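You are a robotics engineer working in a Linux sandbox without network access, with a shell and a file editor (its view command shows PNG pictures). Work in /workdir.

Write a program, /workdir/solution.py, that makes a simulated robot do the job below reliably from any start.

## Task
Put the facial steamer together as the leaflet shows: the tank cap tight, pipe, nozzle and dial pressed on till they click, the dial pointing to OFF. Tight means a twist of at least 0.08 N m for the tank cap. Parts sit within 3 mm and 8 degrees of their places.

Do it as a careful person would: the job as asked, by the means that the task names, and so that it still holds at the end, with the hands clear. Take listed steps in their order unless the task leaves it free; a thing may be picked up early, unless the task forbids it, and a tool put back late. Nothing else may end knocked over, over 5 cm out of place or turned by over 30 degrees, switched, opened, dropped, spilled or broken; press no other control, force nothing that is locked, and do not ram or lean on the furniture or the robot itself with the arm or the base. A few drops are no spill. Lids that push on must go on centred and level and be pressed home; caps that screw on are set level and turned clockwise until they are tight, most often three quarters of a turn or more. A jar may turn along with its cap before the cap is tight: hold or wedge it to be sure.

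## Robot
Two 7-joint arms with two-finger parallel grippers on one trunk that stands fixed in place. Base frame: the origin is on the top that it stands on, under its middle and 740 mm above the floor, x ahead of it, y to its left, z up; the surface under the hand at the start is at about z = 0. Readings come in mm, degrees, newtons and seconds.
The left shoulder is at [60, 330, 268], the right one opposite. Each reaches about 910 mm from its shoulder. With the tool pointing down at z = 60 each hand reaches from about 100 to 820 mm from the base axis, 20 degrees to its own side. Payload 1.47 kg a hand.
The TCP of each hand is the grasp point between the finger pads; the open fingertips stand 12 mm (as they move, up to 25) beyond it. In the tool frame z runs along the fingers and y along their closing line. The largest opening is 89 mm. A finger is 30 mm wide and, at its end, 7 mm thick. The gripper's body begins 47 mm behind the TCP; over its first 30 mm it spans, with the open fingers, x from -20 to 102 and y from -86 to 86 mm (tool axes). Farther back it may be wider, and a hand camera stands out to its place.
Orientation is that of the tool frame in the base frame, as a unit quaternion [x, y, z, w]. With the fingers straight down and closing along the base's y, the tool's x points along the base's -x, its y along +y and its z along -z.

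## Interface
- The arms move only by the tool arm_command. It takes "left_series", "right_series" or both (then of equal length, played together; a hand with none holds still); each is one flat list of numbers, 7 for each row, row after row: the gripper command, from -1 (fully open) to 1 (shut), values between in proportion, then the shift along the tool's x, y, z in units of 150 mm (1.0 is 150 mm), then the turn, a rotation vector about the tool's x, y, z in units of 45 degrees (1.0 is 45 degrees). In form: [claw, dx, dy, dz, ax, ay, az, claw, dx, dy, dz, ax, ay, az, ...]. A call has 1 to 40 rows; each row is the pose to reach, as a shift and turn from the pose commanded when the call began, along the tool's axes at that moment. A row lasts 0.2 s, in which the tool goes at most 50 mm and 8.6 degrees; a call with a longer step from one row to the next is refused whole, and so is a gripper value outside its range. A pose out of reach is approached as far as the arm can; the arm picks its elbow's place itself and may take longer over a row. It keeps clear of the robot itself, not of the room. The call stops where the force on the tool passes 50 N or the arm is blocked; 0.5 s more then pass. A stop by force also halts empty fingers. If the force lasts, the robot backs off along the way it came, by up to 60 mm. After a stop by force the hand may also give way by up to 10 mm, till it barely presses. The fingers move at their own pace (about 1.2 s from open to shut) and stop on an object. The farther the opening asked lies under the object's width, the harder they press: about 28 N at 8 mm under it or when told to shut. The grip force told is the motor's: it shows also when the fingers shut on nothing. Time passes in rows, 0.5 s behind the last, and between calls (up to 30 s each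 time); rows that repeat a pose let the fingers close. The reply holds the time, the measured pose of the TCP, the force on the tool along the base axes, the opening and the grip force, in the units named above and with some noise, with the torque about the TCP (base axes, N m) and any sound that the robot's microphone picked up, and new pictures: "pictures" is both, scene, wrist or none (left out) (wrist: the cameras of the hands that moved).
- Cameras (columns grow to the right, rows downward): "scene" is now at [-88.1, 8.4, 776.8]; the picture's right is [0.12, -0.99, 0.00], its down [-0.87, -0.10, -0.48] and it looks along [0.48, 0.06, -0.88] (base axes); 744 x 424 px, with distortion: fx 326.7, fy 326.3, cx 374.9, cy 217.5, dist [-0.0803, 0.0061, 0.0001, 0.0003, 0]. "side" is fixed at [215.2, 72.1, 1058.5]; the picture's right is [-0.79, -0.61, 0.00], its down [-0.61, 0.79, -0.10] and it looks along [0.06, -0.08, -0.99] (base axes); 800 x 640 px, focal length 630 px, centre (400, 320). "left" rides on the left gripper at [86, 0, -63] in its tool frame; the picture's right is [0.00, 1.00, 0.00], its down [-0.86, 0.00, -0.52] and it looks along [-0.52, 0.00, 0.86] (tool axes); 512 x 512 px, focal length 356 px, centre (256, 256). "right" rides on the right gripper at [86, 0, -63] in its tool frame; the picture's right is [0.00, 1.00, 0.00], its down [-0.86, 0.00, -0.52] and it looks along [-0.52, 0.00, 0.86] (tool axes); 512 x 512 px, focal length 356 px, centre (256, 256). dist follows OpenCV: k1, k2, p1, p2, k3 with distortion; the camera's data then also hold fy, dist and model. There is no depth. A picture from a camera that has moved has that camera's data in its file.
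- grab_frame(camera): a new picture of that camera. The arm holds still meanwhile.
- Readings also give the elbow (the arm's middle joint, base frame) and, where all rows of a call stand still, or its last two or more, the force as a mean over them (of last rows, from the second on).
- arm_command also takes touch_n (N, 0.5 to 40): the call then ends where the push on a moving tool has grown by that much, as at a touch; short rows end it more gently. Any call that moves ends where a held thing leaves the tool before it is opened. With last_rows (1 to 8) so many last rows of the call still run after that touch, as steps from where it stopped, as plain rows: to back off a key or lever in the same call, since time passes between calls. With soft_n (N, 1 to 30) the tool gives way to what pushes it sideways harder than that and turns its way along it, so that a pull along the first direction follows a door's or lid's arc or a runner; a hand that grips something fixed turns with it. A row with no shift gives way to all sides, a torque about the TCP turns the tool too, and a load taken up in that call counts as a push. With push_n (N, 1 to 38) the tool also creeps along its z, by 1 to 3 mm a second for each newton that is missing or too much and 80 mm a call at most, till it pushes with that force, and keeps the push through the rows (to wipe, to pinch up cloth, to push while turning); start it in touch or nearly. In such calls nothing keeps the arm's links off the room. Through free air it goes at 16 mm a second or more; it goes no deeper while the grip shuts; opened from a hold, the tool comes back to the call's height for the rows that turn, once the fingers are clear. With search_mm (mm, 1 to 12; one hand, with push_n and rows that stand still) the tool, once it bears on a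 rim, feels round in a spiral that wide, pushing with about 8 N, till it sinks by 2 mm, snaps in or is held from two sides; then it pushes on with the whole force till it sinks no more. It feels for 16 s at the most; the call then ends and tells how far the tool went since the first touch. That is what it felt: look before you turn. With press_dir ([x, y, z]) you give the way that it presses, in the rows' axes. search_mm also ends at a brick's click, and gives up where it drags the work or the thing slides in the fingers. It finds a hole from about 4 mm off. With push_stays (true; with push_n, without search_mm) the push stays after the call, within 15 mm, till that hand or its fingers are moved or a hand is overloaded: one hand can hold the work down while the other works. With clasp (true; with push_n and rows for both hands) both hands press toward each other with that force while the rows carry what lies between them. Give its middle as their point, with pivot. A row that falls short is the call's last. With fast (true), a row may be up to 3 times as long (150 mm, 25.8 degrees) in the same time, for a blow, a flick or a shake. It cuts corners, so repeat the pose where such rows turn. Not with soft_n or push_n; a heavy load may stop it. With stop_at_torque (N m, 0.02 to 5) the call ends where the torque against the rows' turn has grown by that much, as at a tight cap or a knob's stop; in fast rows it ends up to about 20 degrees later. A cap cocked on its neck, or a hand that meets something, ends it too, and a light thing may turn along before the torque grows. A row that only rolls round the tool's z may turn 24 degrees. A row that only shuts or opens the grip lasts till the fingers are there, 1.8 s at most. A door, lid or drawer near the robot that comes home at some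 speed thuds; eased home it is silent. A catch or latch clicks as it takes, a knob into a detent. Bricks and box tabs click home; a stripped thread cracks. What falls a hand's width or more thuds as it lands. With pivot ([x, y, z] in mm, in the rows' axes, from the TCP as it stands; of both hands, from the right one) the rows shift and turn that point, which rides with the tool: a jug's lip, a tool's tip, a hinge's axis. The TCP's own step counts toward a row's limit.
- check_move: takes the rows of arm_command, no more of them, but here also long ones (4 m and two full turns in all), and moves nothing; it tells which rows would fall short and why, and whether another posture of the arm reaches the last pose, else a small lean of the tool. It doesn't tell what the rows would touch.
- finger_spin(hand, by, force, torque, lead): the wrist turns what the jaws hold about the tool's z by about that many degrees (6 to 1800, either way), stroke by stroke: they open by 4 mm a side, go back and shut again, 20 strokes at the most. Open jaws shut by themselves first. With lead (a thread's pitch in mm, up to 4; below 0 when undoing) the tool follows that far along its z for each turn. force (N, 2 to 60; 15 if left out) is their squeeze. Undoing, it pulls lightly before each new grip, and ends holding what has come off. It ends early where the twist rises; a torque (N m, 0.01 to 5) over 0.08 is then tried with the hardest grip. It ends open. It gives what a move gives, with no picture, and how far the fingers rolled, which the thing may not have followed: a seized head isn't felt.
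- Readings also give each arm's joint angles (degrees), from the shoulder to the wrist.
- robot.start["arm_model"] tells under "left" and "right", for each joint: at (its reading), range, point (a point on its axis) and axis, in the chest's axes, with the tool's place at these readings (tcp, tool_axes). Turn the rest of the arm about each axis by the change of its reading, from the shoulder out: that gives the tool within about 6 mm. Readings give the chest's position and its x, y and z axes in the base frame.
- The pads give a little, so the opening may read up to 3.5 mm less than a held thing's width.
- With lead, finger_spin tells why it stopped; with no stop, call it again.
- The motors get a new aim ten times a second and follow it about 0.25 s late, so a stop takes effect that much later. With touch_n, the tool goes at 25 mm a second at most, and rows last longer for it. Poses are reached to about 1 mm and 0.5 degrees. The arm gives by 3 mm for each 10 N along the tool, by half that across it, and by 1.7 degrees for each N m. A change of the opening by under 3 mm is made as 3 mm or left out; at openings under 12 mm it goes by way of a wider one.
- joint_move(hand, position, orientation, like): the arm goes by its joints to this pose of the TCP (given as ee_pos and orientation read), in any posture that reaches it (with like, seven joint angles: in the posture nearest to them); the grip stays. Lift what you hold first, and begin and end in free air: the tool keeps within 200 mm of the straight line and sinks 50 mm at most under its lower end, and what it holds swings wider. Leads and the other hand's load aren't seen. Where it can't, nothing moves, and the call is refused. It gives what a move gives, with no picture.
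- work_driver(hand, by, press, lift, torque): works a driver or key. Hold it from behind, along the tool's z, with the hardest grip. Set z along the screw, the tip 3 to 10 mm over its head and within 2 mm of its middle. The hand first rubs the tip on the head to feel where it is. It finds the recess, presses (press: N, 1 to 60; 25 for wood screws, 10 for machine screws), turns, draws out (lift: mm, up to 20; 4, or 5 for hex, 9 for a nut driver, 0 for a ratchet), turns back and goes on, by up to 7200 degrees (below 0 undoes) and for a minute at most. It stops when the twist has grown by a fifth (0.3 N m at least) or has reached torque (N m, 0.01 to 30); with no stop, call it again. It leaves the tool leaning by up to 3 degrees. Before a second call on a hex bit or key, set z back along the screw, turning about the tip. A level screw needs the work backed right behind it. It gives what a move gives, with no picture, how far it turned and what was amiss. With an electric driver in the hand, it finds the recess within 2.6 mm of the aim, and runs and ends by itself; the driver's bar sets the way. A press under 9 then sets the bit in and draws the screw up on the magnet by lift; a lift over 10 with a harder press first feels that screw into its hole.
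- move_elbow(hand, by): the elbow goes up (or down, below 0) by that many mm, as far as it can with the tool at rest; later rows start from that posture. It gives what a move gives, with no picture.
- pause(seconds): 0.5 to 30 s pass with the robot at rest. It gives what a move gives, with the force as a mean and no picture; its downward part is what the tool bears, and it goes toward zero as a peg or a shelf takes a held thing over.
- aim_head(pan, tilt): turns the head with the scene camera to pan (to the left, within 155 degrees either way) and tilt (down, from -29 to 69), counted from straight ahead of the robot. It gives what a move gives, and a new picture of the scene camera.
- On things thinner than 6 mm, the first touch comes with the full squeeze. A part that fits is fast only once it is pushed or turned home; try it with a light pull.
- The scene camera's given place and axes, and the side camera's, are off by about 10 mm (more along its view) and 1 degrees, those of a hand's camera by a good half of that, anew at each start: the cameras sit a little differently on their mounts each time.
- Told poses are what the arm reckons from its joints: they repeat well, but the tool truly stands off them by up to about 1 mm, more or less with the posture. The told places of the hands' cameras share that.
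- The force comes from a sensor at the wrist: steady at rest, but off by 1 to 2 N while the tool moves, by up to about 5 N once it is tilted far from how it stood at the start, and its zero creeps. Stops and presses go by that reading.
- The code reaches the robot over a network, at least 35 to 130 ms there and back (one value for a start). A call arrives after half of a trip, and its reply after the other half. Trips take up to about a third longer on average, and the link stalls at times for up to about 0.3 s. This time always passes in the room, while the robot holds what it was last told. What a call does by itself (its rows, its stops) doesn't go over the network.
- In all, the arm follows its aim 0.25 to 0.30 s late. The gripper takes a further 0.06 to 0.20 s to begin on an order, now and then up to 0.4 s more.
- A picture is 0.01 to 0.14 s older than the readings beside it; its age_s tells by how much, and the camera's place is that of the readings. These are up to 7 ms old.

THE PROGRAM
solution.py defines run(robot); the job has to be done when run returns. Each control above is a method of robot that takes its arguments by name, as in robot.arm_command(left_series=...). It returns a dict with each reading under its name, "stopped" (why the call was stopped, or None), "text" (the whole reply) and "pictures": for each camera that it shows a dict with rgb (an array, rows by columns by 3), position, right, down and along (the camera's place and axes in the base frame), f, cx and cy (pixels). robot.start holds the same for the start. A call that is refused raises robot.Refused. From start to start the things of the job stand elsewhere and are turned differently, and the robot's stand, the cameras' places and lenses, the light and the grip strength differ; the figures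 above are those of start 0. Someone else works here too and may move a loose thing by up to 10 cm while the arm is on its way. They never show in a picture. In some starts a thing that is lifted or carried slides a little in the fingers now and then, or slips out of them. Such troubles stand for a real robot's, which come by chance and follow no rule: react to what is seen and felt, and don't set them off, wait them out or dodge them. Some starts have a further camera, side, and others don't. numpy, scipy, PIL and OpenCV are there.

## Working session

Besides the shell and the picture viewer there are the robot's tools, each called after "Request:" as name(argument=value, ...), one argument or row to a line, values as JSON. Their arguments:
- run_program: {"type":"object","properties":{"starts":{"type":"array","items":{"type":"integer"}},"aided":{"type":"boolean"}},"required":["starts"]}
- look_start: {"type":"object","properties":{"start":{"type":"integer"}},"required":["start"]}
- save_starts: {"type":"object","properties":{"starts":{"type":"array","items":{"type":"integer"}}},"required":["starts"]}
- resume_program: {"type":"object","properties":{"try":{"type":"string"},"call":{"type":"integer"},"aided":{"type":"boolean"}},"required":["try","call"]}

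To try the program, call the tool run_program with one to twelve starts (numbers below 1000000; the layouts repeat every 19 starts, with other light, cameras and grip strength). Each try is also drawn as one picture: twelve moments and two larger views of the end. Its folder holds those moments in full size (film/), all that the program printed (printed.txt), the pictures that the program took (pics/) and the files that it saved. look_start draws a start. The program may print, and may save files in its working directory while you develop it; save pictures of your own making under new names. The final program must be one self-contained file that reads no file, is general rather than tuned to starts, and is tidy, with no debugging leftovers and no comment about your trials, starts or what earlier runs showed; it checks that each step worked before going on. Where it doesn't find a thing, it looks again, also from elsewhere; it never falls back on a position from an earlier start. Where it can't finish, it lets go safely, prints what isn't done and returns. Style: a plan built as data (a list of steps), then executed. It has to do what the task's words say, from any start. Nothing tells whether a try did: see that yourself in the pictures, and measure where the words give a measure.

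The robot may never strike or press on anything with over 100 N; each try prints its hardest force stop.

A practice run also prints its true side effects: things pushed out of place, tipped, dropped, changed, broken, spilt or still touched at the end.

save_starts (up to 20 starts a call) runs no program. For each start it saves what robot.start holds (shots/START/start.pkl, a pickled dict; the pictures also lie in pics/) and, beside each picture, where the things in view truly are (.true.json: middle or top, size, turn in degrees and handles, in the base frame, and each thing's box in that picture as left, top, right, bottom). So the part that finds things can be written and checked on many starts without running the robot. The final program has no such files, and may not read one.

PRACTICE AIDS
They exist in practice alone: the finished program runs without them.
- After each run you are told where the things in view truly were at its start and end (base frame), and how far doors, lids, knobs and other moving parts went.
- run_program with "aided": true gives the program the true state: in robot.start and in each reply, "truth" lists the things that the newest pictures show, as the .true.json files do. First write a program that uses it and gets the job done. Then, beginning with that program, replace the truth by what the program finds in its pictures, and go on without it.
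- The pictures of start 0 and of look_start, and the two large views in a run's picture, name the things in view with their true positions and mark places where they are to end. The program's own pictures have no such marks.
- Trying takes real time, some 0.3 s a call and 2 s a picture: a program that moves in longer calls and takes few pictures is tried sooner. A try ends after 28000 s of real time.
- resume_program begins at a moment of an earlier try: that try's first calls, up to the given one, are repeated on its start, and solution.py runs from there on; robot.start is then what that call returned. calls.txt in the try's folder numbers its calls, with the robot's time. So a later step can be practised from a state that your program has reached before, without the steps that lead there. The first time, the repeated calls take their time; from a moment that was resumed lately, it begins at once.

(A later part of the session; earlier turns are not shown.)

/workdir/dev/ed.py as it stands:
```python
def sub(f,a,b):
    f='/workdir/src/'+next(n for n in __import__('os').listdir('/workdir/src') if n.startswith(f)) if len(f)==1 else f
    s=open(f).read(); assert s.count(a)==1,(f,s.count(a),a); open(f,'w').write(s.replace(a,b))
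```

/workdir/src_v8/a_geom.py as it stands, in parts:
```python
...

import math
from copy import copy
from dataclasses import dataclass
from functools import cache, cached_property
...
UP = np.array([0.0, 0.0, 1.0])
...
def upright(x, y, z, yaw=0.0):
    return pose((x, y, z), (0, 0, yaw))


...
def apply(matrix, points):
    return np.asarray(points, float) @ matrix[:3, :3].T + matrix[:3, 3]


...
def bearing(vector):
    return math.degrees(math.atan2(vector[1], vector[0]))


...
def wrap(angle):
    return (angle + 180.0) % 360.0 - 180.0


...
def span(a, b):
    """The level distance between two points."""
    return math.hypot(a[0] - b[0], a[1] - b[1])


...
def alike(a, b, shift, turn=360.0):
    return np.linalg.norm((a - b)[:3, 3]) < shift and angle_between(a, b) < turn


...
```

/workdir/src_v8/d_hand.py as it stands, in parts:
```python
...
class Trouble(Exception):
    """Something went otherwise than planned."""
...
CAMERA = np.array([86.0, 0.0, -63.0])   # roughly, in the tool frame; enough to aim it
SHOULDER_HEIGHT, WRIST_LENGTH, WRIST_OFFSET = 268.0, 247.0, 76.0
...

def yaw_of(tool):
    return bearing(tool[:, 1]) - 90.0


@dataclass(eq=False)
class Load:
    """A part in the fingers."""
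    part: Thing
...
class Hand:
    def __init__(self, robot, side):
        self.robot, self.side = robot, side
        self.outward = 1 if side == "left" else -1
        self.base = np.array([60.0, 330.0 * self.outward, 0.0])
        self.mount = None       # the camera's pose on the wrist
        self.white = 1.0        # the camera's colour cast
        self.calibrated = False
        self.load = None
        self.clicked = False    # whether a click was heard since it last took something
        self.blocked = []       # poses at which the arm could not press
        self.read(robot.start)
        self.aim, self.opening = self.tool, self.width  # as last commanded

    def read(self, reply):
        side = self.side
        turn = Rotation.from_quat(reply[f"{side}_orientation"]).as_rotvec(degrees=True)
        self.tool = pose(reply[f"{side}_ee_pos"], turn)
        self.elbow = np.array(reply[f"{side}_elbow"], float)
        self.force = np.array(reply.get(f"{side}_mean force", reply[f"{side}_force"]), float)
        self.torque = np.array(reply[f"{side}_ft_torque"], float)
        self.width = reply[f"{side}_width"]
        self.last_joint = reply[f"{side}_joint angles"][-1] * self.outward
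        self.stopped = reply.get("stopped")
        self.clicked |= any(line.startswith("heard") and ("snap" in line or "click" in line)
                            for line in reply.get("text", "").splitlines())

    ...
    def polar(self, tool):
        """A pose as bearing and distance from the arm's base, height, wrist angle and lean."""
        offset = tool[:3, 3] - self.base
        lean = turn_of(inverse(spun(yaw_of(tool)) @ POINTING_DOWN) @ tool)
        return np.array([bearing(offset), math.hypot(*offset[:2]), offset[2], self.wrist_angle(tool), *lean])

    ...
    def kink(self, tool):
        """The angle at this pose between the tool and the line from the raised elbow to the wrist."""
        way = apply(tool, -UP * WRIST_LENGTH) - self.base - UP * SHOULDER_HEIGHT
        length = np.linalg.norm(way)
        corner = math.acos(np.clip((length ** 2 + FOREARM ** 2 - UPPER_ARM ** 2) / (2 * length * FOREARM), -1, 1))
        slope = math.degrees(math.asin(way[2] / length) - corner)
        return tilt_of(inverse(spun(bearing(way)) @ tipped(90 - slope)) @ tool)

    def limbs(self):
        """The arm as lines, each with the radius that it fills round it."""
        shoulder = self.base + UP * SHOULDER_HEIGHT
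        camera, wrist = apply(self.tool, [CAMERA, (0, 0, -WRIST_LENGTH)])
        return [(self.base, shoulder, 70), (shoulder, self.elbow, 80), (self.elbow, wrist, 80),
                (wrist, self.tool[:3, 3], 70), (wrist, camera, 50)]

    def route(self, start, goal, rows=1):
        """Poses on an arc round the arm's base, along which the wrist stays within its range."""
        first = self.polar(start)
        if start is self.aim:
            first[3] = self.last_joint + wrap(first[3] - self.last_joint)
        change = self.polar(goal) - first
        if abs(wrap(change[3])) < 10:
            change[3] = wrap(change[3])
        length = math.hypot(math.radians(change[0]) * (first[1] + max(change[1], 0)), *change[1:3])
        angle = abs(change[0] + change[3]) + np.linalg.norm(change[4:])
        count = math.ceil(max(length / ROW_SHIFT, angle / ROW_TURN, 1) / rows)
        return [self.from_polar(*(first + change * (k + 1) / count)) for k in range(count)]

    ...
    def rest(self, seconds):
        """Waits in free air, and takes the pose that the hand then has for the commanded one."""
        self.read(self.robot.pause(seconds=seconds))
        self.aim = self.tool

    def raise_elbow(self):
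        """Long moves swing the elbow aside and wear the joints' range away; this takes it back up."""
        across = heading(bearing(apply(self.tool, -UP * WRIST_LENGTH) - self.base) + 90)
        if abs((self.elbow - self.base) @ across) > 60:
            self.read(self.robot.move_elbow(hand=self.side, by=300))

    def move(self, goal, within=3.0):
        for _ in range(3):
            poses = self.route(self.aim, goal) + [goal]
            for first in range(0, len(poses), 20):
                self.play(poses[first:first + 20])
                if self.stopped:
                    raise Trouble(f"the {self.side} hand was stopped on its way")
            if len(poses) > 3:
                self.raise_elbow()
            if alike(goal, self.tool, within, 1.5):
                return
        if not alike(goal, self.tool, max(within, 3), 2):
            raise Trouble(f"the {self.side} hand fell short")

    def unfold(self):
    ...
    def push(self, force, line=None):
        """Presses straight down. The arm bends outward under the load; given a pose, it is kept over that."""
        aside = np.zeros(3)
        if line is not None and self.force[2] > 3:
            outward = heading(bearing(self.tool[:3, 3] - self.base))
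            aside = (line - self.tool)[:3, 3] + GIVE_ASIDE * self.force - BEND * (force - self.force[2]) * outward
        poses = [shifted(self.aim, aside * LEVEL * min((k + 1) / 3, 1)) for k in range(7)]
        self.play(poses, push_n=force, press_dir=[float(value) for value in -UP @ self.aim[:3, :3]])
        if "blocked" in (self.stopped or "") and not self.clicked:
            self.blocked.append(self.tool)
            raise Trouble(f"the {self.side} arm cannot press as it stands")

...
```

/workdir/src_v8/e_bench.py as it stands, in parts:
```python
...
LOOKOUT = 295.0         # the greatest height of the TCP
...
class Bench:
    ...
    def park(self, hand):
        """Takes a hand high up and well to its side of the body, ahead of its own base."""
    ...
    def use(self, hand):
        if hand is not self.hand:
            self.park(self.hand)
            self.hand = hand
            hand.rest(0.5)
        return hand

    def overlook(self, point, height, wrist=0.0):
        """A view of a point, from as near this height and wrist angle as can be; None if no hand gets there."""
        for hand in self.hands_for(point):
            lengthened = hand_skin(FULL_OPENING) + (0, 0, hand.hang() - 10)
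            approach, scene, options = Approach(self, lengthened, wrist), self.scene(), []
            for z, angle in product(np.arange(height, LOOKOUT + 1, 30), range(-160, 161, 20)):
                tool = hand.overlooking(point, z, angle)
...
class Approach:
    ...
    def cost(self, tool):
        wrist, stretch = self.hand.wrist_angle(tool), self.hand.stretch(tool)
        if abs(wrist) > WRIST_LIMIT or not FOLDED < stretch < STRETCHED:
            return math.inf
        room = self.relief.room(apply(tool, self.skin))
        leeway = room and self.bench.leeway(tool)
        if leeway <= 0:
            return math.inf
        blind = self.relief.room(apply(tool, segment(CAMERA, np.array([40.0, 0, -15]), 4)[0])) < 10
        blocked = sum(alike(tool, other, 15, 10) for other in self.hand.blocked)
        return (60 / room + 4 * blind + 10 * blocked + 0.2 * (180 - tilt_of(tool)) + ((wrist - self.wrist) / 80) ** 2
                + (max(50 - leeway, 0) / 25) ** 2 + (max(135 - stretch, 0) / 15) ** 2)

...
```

```bash
cd /workdir && python - <<'EOF'
exec(open('dev/ed.py').read())
sub('a','''import math
from copy''','''import math
from contextlib import suppress
from copy''')
sub('d','''        self.blocked = []       # poses at which the arm could not press
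''','''        self.blocked = []       # the wrist's places in poses that the arm did not get to or could not press in
''')
sub('d','''        self.last_joint = reply[f"{side}_joint angles"][-1] * self.outward
''','''        self.joints = reply[f"{side}_joint angles"]
''')
sub('d','''            first[3] = self.last_joint + wrap(first[3] - self.last_joint)
''','''            last_joint = self.joints[-1] * self.outward
            first[3] = last_joint + wrap(first[3] - last_joint)
''')
sub('d','''def yaw_of(tool):
    return bearing(tool[:, 1]) - 90.0
''','''def yaw_of(tool):
    return bearing(tool[:, 1]) - 90.0


def wrist_of(tool):
    return apply(tool, -UP * WRIST_LENGTH)
''')
sub('d','''way = apply(tool, -UP * WRIST_LENGTH) - self.base''','''way = wrist_of(tool) - self.base''')
sub('d','''bearing(apply(self.tool, -UP * WRIST_LENGTH) - self.base)''','''bearing(wrist_of(self.tool) - self.base)''')
sub('d','''        camera, wrist = apply(self.tool, [CAMERA, (0, 0, -WRIST_LENGTH)])
''','''        camera, wrist = apply(self.tool, CAMERA), wrist_of(self.tool)
''')
sub('d','''    def limbs(self):''','''    def twisted(self):
        """Whether steep poses have wound the shoulder up or flipped the wrist."""
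        return abs(self.joints[0]) > 165 or abs(self.joints[2]) > 160 or abs(self.joints[4]) > 120

    def limbs(self):''')
sub('d','''                    raise Trouble(f"the {self.side} hand was stopped on its way")
''','''                    raise Trouble(f"the {self.side} hand was stopped on its way")
                if self.aim is self.tool:   # off its course
                    break
''')
sub('d','''        if not alike(goal, self.tool, max(within, 3), 2):
''','''        if not alike(goal, self.tool, max(within, 3), 2):
            self.blocked.append(wrist_of(goal))
''')
sub('d','''            self.blocked.append(self.tool)
''','''            self.blocked.append(wrist_of(self.tool))
''')
sub('d','''    def move(self, goal, within=3.0):''','''    def untwist(self):
        """Takes the joints back to their plain posture. The tool swings on the way, so it has to be in free air."""
        angle, _, _, wrist, *_ = self.polar(self.tool)
        self.read(self.robot.joint_move(
            hand=self.side, position=self.tool[:3, 3].tolist(),
            orientation=Rotation.from_matrix(self.tool[:3, :3]).as_quat().tolist(),
            like=[float(-angle * self.outward), 0, 0, 120, 0, 70, float(wrist * self.outward)]))
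        self.aim, self.blocked = self.tool, []

    def move(self, goal, within=3.0):''')
sub('e','''        blocked = sum(alike(tool, other, 15, 10) for other in self.hand.blocked)
''','''        blocked = sum(span(wrist_of(tool), place) < 40 for place in self.hand.blocked)
''')
sub('e','''            hand.rest(0.5)
        return hand
''','''            hand.rest(0.5)
        if hand.twisted() and not hand.load:
            with suppress(Trouble):
                self.park(hand)
            if hand.tool[2, 3] > LOOKOUT - 30:
                with suppress(self.robot.Refused):
                    hand.untwist()
        return hand
''')
EOF
cat > dev/h_twist.py <<'EOF'

def _HOOK(p):
    b=Bench(p); b.body=upright(228,-168,0,-102); h=b.hand=b.hands[1]
    print('before',h.joints,h.twisted()); b.use(h); print('after',h.joints,h.twisted(),h.tool[:3,3],h.elbow,h.stopped)
EOF
grep -n last_joint src/*.py dev/st.py; python dev/build.py hook=dev/h_twist.py; grep -n "^def refine" -A42 src/c_vision.py
```

```text
src/d_hand.py:113:            last_joint = self.joints[-1] * self.outward
src/d_hand.py:114:            first[3] = last_joint + wrap(first[3] - last_joint)
2312 lines
188:def refine(views, model, guess, others, slack, reach=4.0, axes=ORIGIN):
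189-    """The pose near guess that fits the views best; slack tells how unsure it is along and about each of the axes."""
190-    slack = np.array(slack, float)
191-    spread = (np.kron(np.eye(2), axes[:3, :3]) * slack)[:, slack > 0]
192-    change, where = np.zeros(spread.shape[1]), guess
193-
194-    def residuals(trial, matches, scatter):
195-        moved = nudged(guess, spread @ trial)
196-        return np.concatenate([match.misfit(moved, scatter) for match in matches] + [trial])
197-
198-    for pixels in (reach, reach, (reach + 2) / 2, 2.0):
199-        matches = [Match(view, model, where, others, pixels) for view in views]
200-        change = least_squares(residuals, change, args=(matches, pixels / 4), max_nfev=8).x
201-        where = nudged(guess, spread @ change)
202-    matches = [Match(view, model, where, others) for view in views]
203-    shown = np.array([match.shape.shown for match in matches])
204-    support = shown @ [match.support() for match in matches] / (shown.sum() + 1e-6)
205-    return Sighting(where, float(support), float(shown.max()), sum(match.evidence() for match in matches))
206-
207-
208-class EdgeMaps:
209-    """A shrunken picture's answer to edges of each direction and hue that lie within a pixel of each place."""
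210-
211-    def __init__(self, view, shrink):
212-        self.view, self.shrink = view, shrink
213-        small = cv2.resize(view.colours, None, fx=1 / shrink, fy=1 / shrink, interpolation=cv2.INTER_AREA)
214-        light = np.maximum(small[..., :1], 0) + 20
215-        relative = np.dstack([np.log(light), small[..., 1:] / light])
216-        self.slopes = [cv2.Sobel(relative, cv2.CV_32F, *order, scale=1 / 8) for order in ((1, 0), (0, 1))]
217-        self.telling = np.ones_like(small)
218-        self.telling[..., 0] = cv2.dilate(small[..., 0], np.ones((3, 3))) > view.shade
219-        self.maps = {}
220-
221-    def answer(self, hue, direction):
222-        if (hue, direction) not in self.maps:
223-            cos, sin, _ = heading(direction * 360 / DIRECTIONS).astype(np.float32)
224-            (x, y), colour = self.slopes, self.telling * np.array(hue, np.float32)
225-            along = sin * x - cos * y
226-            strength = (edge_strength(-cos * x - sin * y, colour)
227-                        - (edge_strength(along, colour) + edge_strength(-along, colour)) / 2)
228-            answer = cv2.dilate(np.tanh(np.maximum(strength, 0) / (2 * CLEAR_EDGE)), np.ones((3, 3)))
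229-            self.maps[hue, direction] = np.pad(answer, 1)
230-        return self.maps[hue, direction]
```

Request:
resume_program(
  try="051_start208",
  call=224,
)

```text
start 208: the program ran to its end; ended at 390 s after 5 calls; force stops 0; side effects: none; picture: runs/056_start208/film.png
truly, at the start (base frame, mm): steamer body middle [205.0, -201.0, 32.0], turned -81.0 degrees; charcoal filter middle [245.0, 57.0, 19.0], turned -90.0 degrees; water tank middle [235.0, 122.0, 53.0], turned -90.0 degrees; aroma basket middle [175.0, -443.0, 18.0], turned -71.0 degrees; aroma wick middle [243.0, -425.0, 23.0], turned -71.0 degrees; tank cap middle [175.0, -8.0, 13.0], turned -90.0 degrees; steam pipe middle [289.0, -573.0, 54.0], turned -71.0 degrees; swivel nozzle middle [254.0, -498.0, 41.0], turned -51.0 degrees; dial knob middle [245.0, -3.0, 13.0], turned -150.0 degrees; steamer leaflet middle [497.0, -242.0, 133.0], turned -89.0 degrees; left steamer tray middle [205.0, 77.0, 7.0], turned -90.0 degrees; honey stock carton middle [590.0, 175.0, 55.0], turned -91.0 degrees; right steamer tray middle [231.0, -513.0, 7.0], turned -71.0 degrees
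truly, at the end (base frame, mm): steamer body middle [228.0, -168.0, 32.0], turned -102.0 degrees; charcoal filter middle [177.0, 72.0, 19.0], turned -49.0 degrees; water tank middle [235.0, 122.0, 53.0], turned -90.0 degrees; aroma basket middle [175.0, -443.0, 18.0], turned -71.0 degrees; aroma wick middle [243.0, -425.0, 23.0], turned -71.0 degrees; tank cap middle [175.0, -8.0, 13.0], turned -90.0 degrees; steam pipe middle [289.0, -573.0, 54.0], turned -71.0 degrees; swivel nozzle middle [254.0, -498.0, 41.0], turned -51.0 degrees; dial knob middle [245.0, -3.0, 13.0], turned -150.0 degrees; steamer leaflet middle [497.0, -242.0, 133.0], turned -89.0 degrees; aloe stock carton middle [590.0, 415.0, 55.0], turned -88.0 degrees; honey stock carton middle [590.0, 175.0, 55.0], turned -91.0 degrees; left steamer tray middle [205.0, 77.0, 7.0], turned -90.0 degrees
before [-99.8, -22.1, 172.8, 99.8, 176.5, -57.0, -104.1] True
1 t380 r use>park>move [198.1  67.3 295.6] yaw-180 j7 -106 F[ 0.2  0.3 -1.3] T[-0.04, 0.01, -0.01] w70.4  
2 t382 r use>park>move [321.5 -27.4 295.4] yaw-189 j7 -119 F[ 0.2  0.4 -0.4] T[-0.05, 0.02, -0.01] w40.4  
3 t383 r use>park>move [ 375.9 -110.1  295.5] yaw-195 j7 -127 F[ 0.4 -0.2 -0.7] T[0.04, 0.04, 0.01] w40.4  
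4 t384 r use>park>move [ 402.1 -179.   295.7] yaw-199 j7 -133 F[ 0.2  0.3 -0.6] T[-0.03, 0.02, -0.01] w40.4  
!! TROUBLE the right hand fell short
5 t390 r use>untwist [ 401.9 -179.2  295.3] yaw-199 j7 48 F[ 0.2  0.1 -0.5] T[0.0, 0.0, -0.01] w40.4  
after [28.1, -23.1, -1.2, 129.3, -5.7, 70.8, 48.0] False [ 401.9 -179.2  295.3] [   1.9 -362.   557.8] None
END calls 5 cpu 1
```

```bash
cd /workdir && wc -l src/*.py && cat src/d_hand.py
```

```text
   279 src/a_geom.py
   216 src/b_things.py
   326 src/c_vision.py
   270 src/d_hand.py
   188 src/e_bench.py
   280 src/f_find.py
   284 src/g_take.py
   253 src/h_mount.py
    82 src/i_plan.py
  2178 total


# ----------------------------------------------------------------------------
# A hand
# ----------------------------------------------------------------------------

class Trouble(Exception):
    """Something went otherwise than planned."""


POINTING_DOWN = tipped(180)
CAMERA = np.array([86.0, 0.0, -63.0])   # roughly, in the tool frame; enough to aim it
SHOULDER_HEIGHT, WRIST_LENGTH, WRIST_OFFSET = 268.0, 247.0, 76.0
UPPER_ARM, FOREARM = 298.0, 351.0
WRIST_LIMIT = 165.0
FOLDED, STRETCHED = 106.0, 640.0        # the least and the greatest way from shoulder to wrist
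ROW_SHIFT, ROW_TURN = 40.0, 8.0
GIVE_DOWN, GIVE_ASIDE, BEND = 0.5, 0.3, 0.22  # mm for each newton: along a push, across it, and outward under it


def yaw_of(tool):
    return bearing(tool[:, 1]) - 90.0


def wrist_of(tool):
    return apply(tool, -UP * WRIST_LENGTH)


@dataclass(eq=False)
class Load:
    """A part in the fingers."""
    part: Thing
    pose: np.ndarray    # in the tool frame
    width: float
    rest: np.ndarray    # how it would be put down


class Hand:
    def __init__(self, robot, side):
        self.robot, self.side = robot, side
        self.outward = 1 if side == "left" else -1
        self.base = np.array([60.0, 330.0 * self.outward, 0.0])
        self.mount = None       # the camera's pose on the wrist
        self.white = 1.0        # the camera's colour cast
        self.calibrated = False
        self.load = None
        self.clicked = False    # whether a click was heard since it last took something
        self.blocked = []       # the wrist's places in poses that the arm did not get to or could not press in
        self.read(robot.start)
        self.aim, self.opening = self.tool, self.width  # as last commanded

    def read(self, reply):
        side = self.side
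        turn = Rotation.from_quat(reply[f"{side}_orientation"]).as_rotvec(degrees=True)
        self.tool = pose(reply[f"{side}_ee_pos"], turn)
        self.elbow = np.array(reply[f"{side}_elbow"], float)
        self.force = np.array(reply.get(f"{side}_mean force", reply[f"{side}_force"]), float)
        self.torque = np.array(reply[f"{side}_ft_torque"], float)
        self.width = reply[f"{side}_width"]
        self.joints = reply[f"{side}_joint angles"]
        self.stopped = reply.get("stopped")
        self.clicked |= any(line.startswith("heard") and ("snap" in line or "click" in line)
                            for line in reply.get("text", "").splitlines())

    # The shape of the arm

    def polar(self, tool):
        """A pose as bearing and distance from the arm's base, height, wrist angle and lean."""
        offset = tool[:3, 3] - self.base
        lean = turn_of(inverse(spun(yaw_of(tool)) @ POINTING_DOWN) @ tool)
        return np.array([bearing(offset), math.hypot(*offset[:2]), offset[2], self.wrist_angle(tool), *lean])

    def from_polar(self, angle, radius, height, wrist=0.0, *lean):
        spot = self.base + heading(angle) * radius + UP * height
        return upright(*spot, angle + 180 + wrist) @ POINTING_DOWN @ pose(turn=lean or (0, 0, 0))

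    def wrist_angle(self, tool):
        """Zero with the camera on the side away from the arm's base, in the middle of the wrist's range."""
        return wrap(yaw_of(tool) - bearing(tool[:3, 3] - self.base) - 180)

    def facing(self, where):
        """How a thing is turned, counted from the line from the arm's base to it."""
        return bearing(where[:, 0]) - bearing(where[:3, 3] - self.base)

    def stretch(self, tool):
        """How far the wrist is from the shoulder at this pose."""
        x, y, z = apply(inverse(tool), self.base + UP * SHOULDER_HEIGHT)
        return math.hypot(math.hypot(x, y) - WRIST_OFFSET, z + WRIST_LENGTH)

    def kink(self, tool):
        """The angle at this pose between the tool and the line from the raised elbow to the wrist."""
        way = wrist_of(tool) - self.base - UP * SHOULDER_HEIGHT
        length = np.linalg.norm(way)
        corner = math.acos(np.clip((length ** 2 + FOREARM ** 2 - UPPER_ARM ** 2) / (2 * length * FOREARM), -1, 1))
        slope = math.degrees(math.asin(way[2] / length) - corner)
        return tilt_of(inverse(spun(bearing(way)) @ tipped(90 - slope)) @ tool)

    def twisted(self):
        """Whether steep poses have wound the shoulder up or flipped the wrist."""
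        return abs(self.joints[0]) > 165 or abs(self.joints[2]) > 160 or abs(self.joints[4]) > 120

    def limbs(self):
        """The arm as lines, each with the radius that it fills round it."""
        shoulder = self.base + UP * SHOULDER_HEIGHT
        camera, wrist = apply(self.tool, CAMERA), wrist_of(self.tool)
        return [(self.base, shoulder, 70), (shoulder, self.elbow, 80), (self.elbow, wrist, 80),
                (wrist, self.tool[:3, 3], 70), (wrist, camera, 50)]

    def route(self, start, goal, rows=1):
        """Poses on an arc round the arm's base, along which the wrist stays within its range."""
        first = self.polar(start)
        if start is self.aim:
            last_joint = self.joints[-1] * self.outward
            first[3] = last_joint + wrap(first[3] - last_joint)
        change = self.polar(goal) - first
        if abs(wrap(change[3])) < 10:
            change[3] = wrap(change[3])
        length = math.hypot(math.radians(change[0]) * (first[1] + max(change[1], 0)), *change[1:3])
        angle = abs(change[0] + change[3]) + np.linalg.norm(change[4:])
        count = math.ceil(max(length / ROW_SHIFT, angle / ROW_TURN, 1) / rows)
        return [self.from_polar(*(first + change * (k + 1) / count)) for k in range(count)]

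    def overlooking(self, point, height, wrist):
        """The pose at this height from which the camera sees a point, clear of the fingers and what they hold."""
        yaw = bearing(point - self.base) + 180 + wrist
        back = (height - CAMERA[2] - point[2]) * (0.2 if self.load else 0.55) - CAMERA[0]
        return upright(*(point - heading(yaw) * back)[:2], height, yaw) @ POINTING_DOWN

    def hang(self):
        """How far the hand or its load may reach below the TCP."""
        if self.load is None:
            return 35.0
        return max(35.0, np.linalg.norm(apply(self.load.pose, self.load.part.skin), axis=1).max())

    def carried(self):
        """The pose of its load."""
        return self.tool @ self.load.pose

    # Moves

    def series(self, poses):
        """Rows through these poses. Their turn runs on past half a circle, without a jump."""
        claw, turn, rows = np.clip(1 - 2 * self.opening / FULL_OPENING, -1, 1), np.zeros(3), []
        for step in (inverse(self.aim) @ where for where in poses):
            least = turn_of(step)
            axis = least / (np.linalg.norm(least) + 1e-9)
            turn = least + 360 * round((turn - least) @ axis / 360) * axis
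            rows += [claw, *step[:3, 3] / 150, *turn / 45]
        return {f"{self.side}_series": [float(value) for value in rows]}

    def path(self, stops, rows=1):
        """Poses along the routes from stop to stop, so many rows apart."""
        return [where for start, goal in zip((self.aim, *stops), stops) for where in self.route(start, goal, rows)]

    def reaches(self, path):
        try:
            return "fall short" not in self.robot.check_move(**self.series(path))["text"]
        except self.robot.Refused:
            return False

    def play(self, poses, **options):
        """Runs rows through these poses, and keeps track of the commanded pose, which the robot does not tell."""
        reply = self.robot.arm_command(**self.series(poses), **options)
        self.read(reply)
        goal = poses[-1]
        if "push_n" in options:
            self.aim = raised(goal, self.tool[2, 3] - GIVE_DOWN * self.force[2] - goal[2, 3])
        elif goal is not self.aim:
            on_goal = alike(goal, self.tool, 1.5, 1.5) and not self.stopped
            self.aim = shifted(goal, 0.3 * (self.tool - goal)[:3, 3]) if on_goal else self.tool
        if self.load and abs(self.width - self.load.width) > 4:
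            name = self.load.part.name
            self.let_go()
            raise Trouble(f"the {name} left the fingers")
        return reply

    def rest(self, seconds):
        """Waits in free air, and takes the pose that the hand then has for the commanded one."""
        self.read(self.robot.pause(seconds=seconds))
        self.aim = self.tool

    def raise_elbow(self):
        """Long moves swing the elbow aside and wear the joints' range away; this takes it back up."""
        across = heading(bearing(wrist_of(self.tool) - self.base) + 90)
        if abs((self.elbow - self.base) @ across) > 60:
            self.read(self.robot.move_elbow(hand=self.side, by=300))

    def untwist(self):
        """Takes the joints back to their plain posture. The tool swings on the way, so it has to be in free air."""
        angle, _, _, wrist, *_ = self.polar(self.tool)
        self.read(self.robot.joint_move(
            hand=self.side, position=self.tool[:3, 3].tolist(),
            orientation=Rotation.from_matrix(self.tool[:3, :3]).as_quat().tolist(),
            like=[float(-angle * self.outward), 0, 0, 120, 0, 70, float(wrist * self.outward)]))
        self.aim, self.blocked = self.tool, []

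    def move(self, goal, within=3.0):
        for _ in range(3):
            poses = self.route(self.aim, goal) + [goal]
            for first in range(0, len(poses), 20):
                self.play(poses[first:first + 20])
                if self.stopped:
                    raise Trouble(f"the {self.side} hand was stopped on its way")
                if self.aim is self.tool:   # off its course
                    break
            if len(poses) > 3:
                self.raise_elbow()
            if alike(goal, self.tool, within, 1.5):
                return
        if not alike(goal, self.tool, max(within, 3), 2):
            self.blocked.append(wrist_of(goal))
            raise Trouble(f"the {self.side} hand fell short")

    def unfold(self):
        """Tips the wrist away from the shoulder, as an arm that is folded to its end may not get straight up."""
        for _ in range(6):
            if self.stretch(self.tool) < FOLDED + 15:
                steps = [raised(self.aim, 5) @ pose(turn=4 * heading(angle)) for angle in range(0, 360, 30)]
                self.play([max(steps, key=self.stretch)] * 2, touch_n=10)

    def rise(self, height):
        if self.tool[2, 3] < height - 3:
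            self.move(raised(self.tool, height - self.tool[2, 3]), within=12)

    def feel(self, drop, force=4.0, shift=1.5):
        """Goes straight down by at most drop, or up if that is below 0; tells whether a touch ended it."""
        count = int(np.clip(math.ceil(abs(drop) / shift), 1, 40))
        self.play([raised(self.aim, -drop * (k + 1) / count) for k in range(count)], touch_n=force)
        return bool(self.stopped)

    def lower(self, goal, within=3.0):
        """Lines up over a goal, and comes down on it so gently that a thing in the way is felt."""
        drop = max(self.aim[2, 3] - goal[2, 3], 0)
        if not alike(raised(goal, drop), self.tool, 0.7, 0.7):
            self.move(raised(goal, drop))
        if self.feel(self.aim[2, 3] - goal[2, 3], force=7, shift=5) and self.tool[2, 3] > goal[2, 3] + 2:
            raise Trouble(f"the {self.side} hand met something on its way down")
        if not alike(goal, self.tool, within, 1.5):
            self.move(goal, within)

    def set_opening(self, opening):
        self.opening = opening
        self.play([self.aim] * 3)

    def let_go(self):
        self.load = None
        self.set_opening(min(self.width + RELEASE, FULL_OPENING))

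    def push(self, force, line=None):
        """Presses straight down. The arm bends outward under the load; given a pose, it is kept over that."""
        aside = np.zeros(3)
        if line is not None and self.force[2] > 3:
            outward = heading(bearing(self.tool[:3, 3] - self.base))
            aside = (line - self.tool)[:3, 3] + GIVE_ASIDE * self.force - BEND * (force - self.force[2]) * outward
        poses = [shifted(self.aim, aside * LEVEL * min((k + 1) / 3, 1)) for k in range(7)]
        self.play(poses, push_n=force, press_dir=[float(value) for value in -UP @ self.aim[:3, :3]])
        if "blocked" in (self.stopped or "") and not self.clicked:
            self.blocked.append(wrist_of(self.tool))
            raise Trouble(f"the {self.side} arm cannot press as it stands")

    def look(self):
        picture = self.play([self.aim], pictures="wrist")["pictures"][self.side]
        self.wrist = told_camera(picture)
        self.wrist[:3, 3] = self.tool[:3, 3]
        if self.mount is None:
            self.mount = inverse(self.wrist) @ told_camera(picture)
        own = placed(fingers(self.width), self.tool)
        if self.load:
            own += placed(self.load.part.model, self.carried())
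        return View(picture, self.wrist @ self.mount, self.white, own)
```

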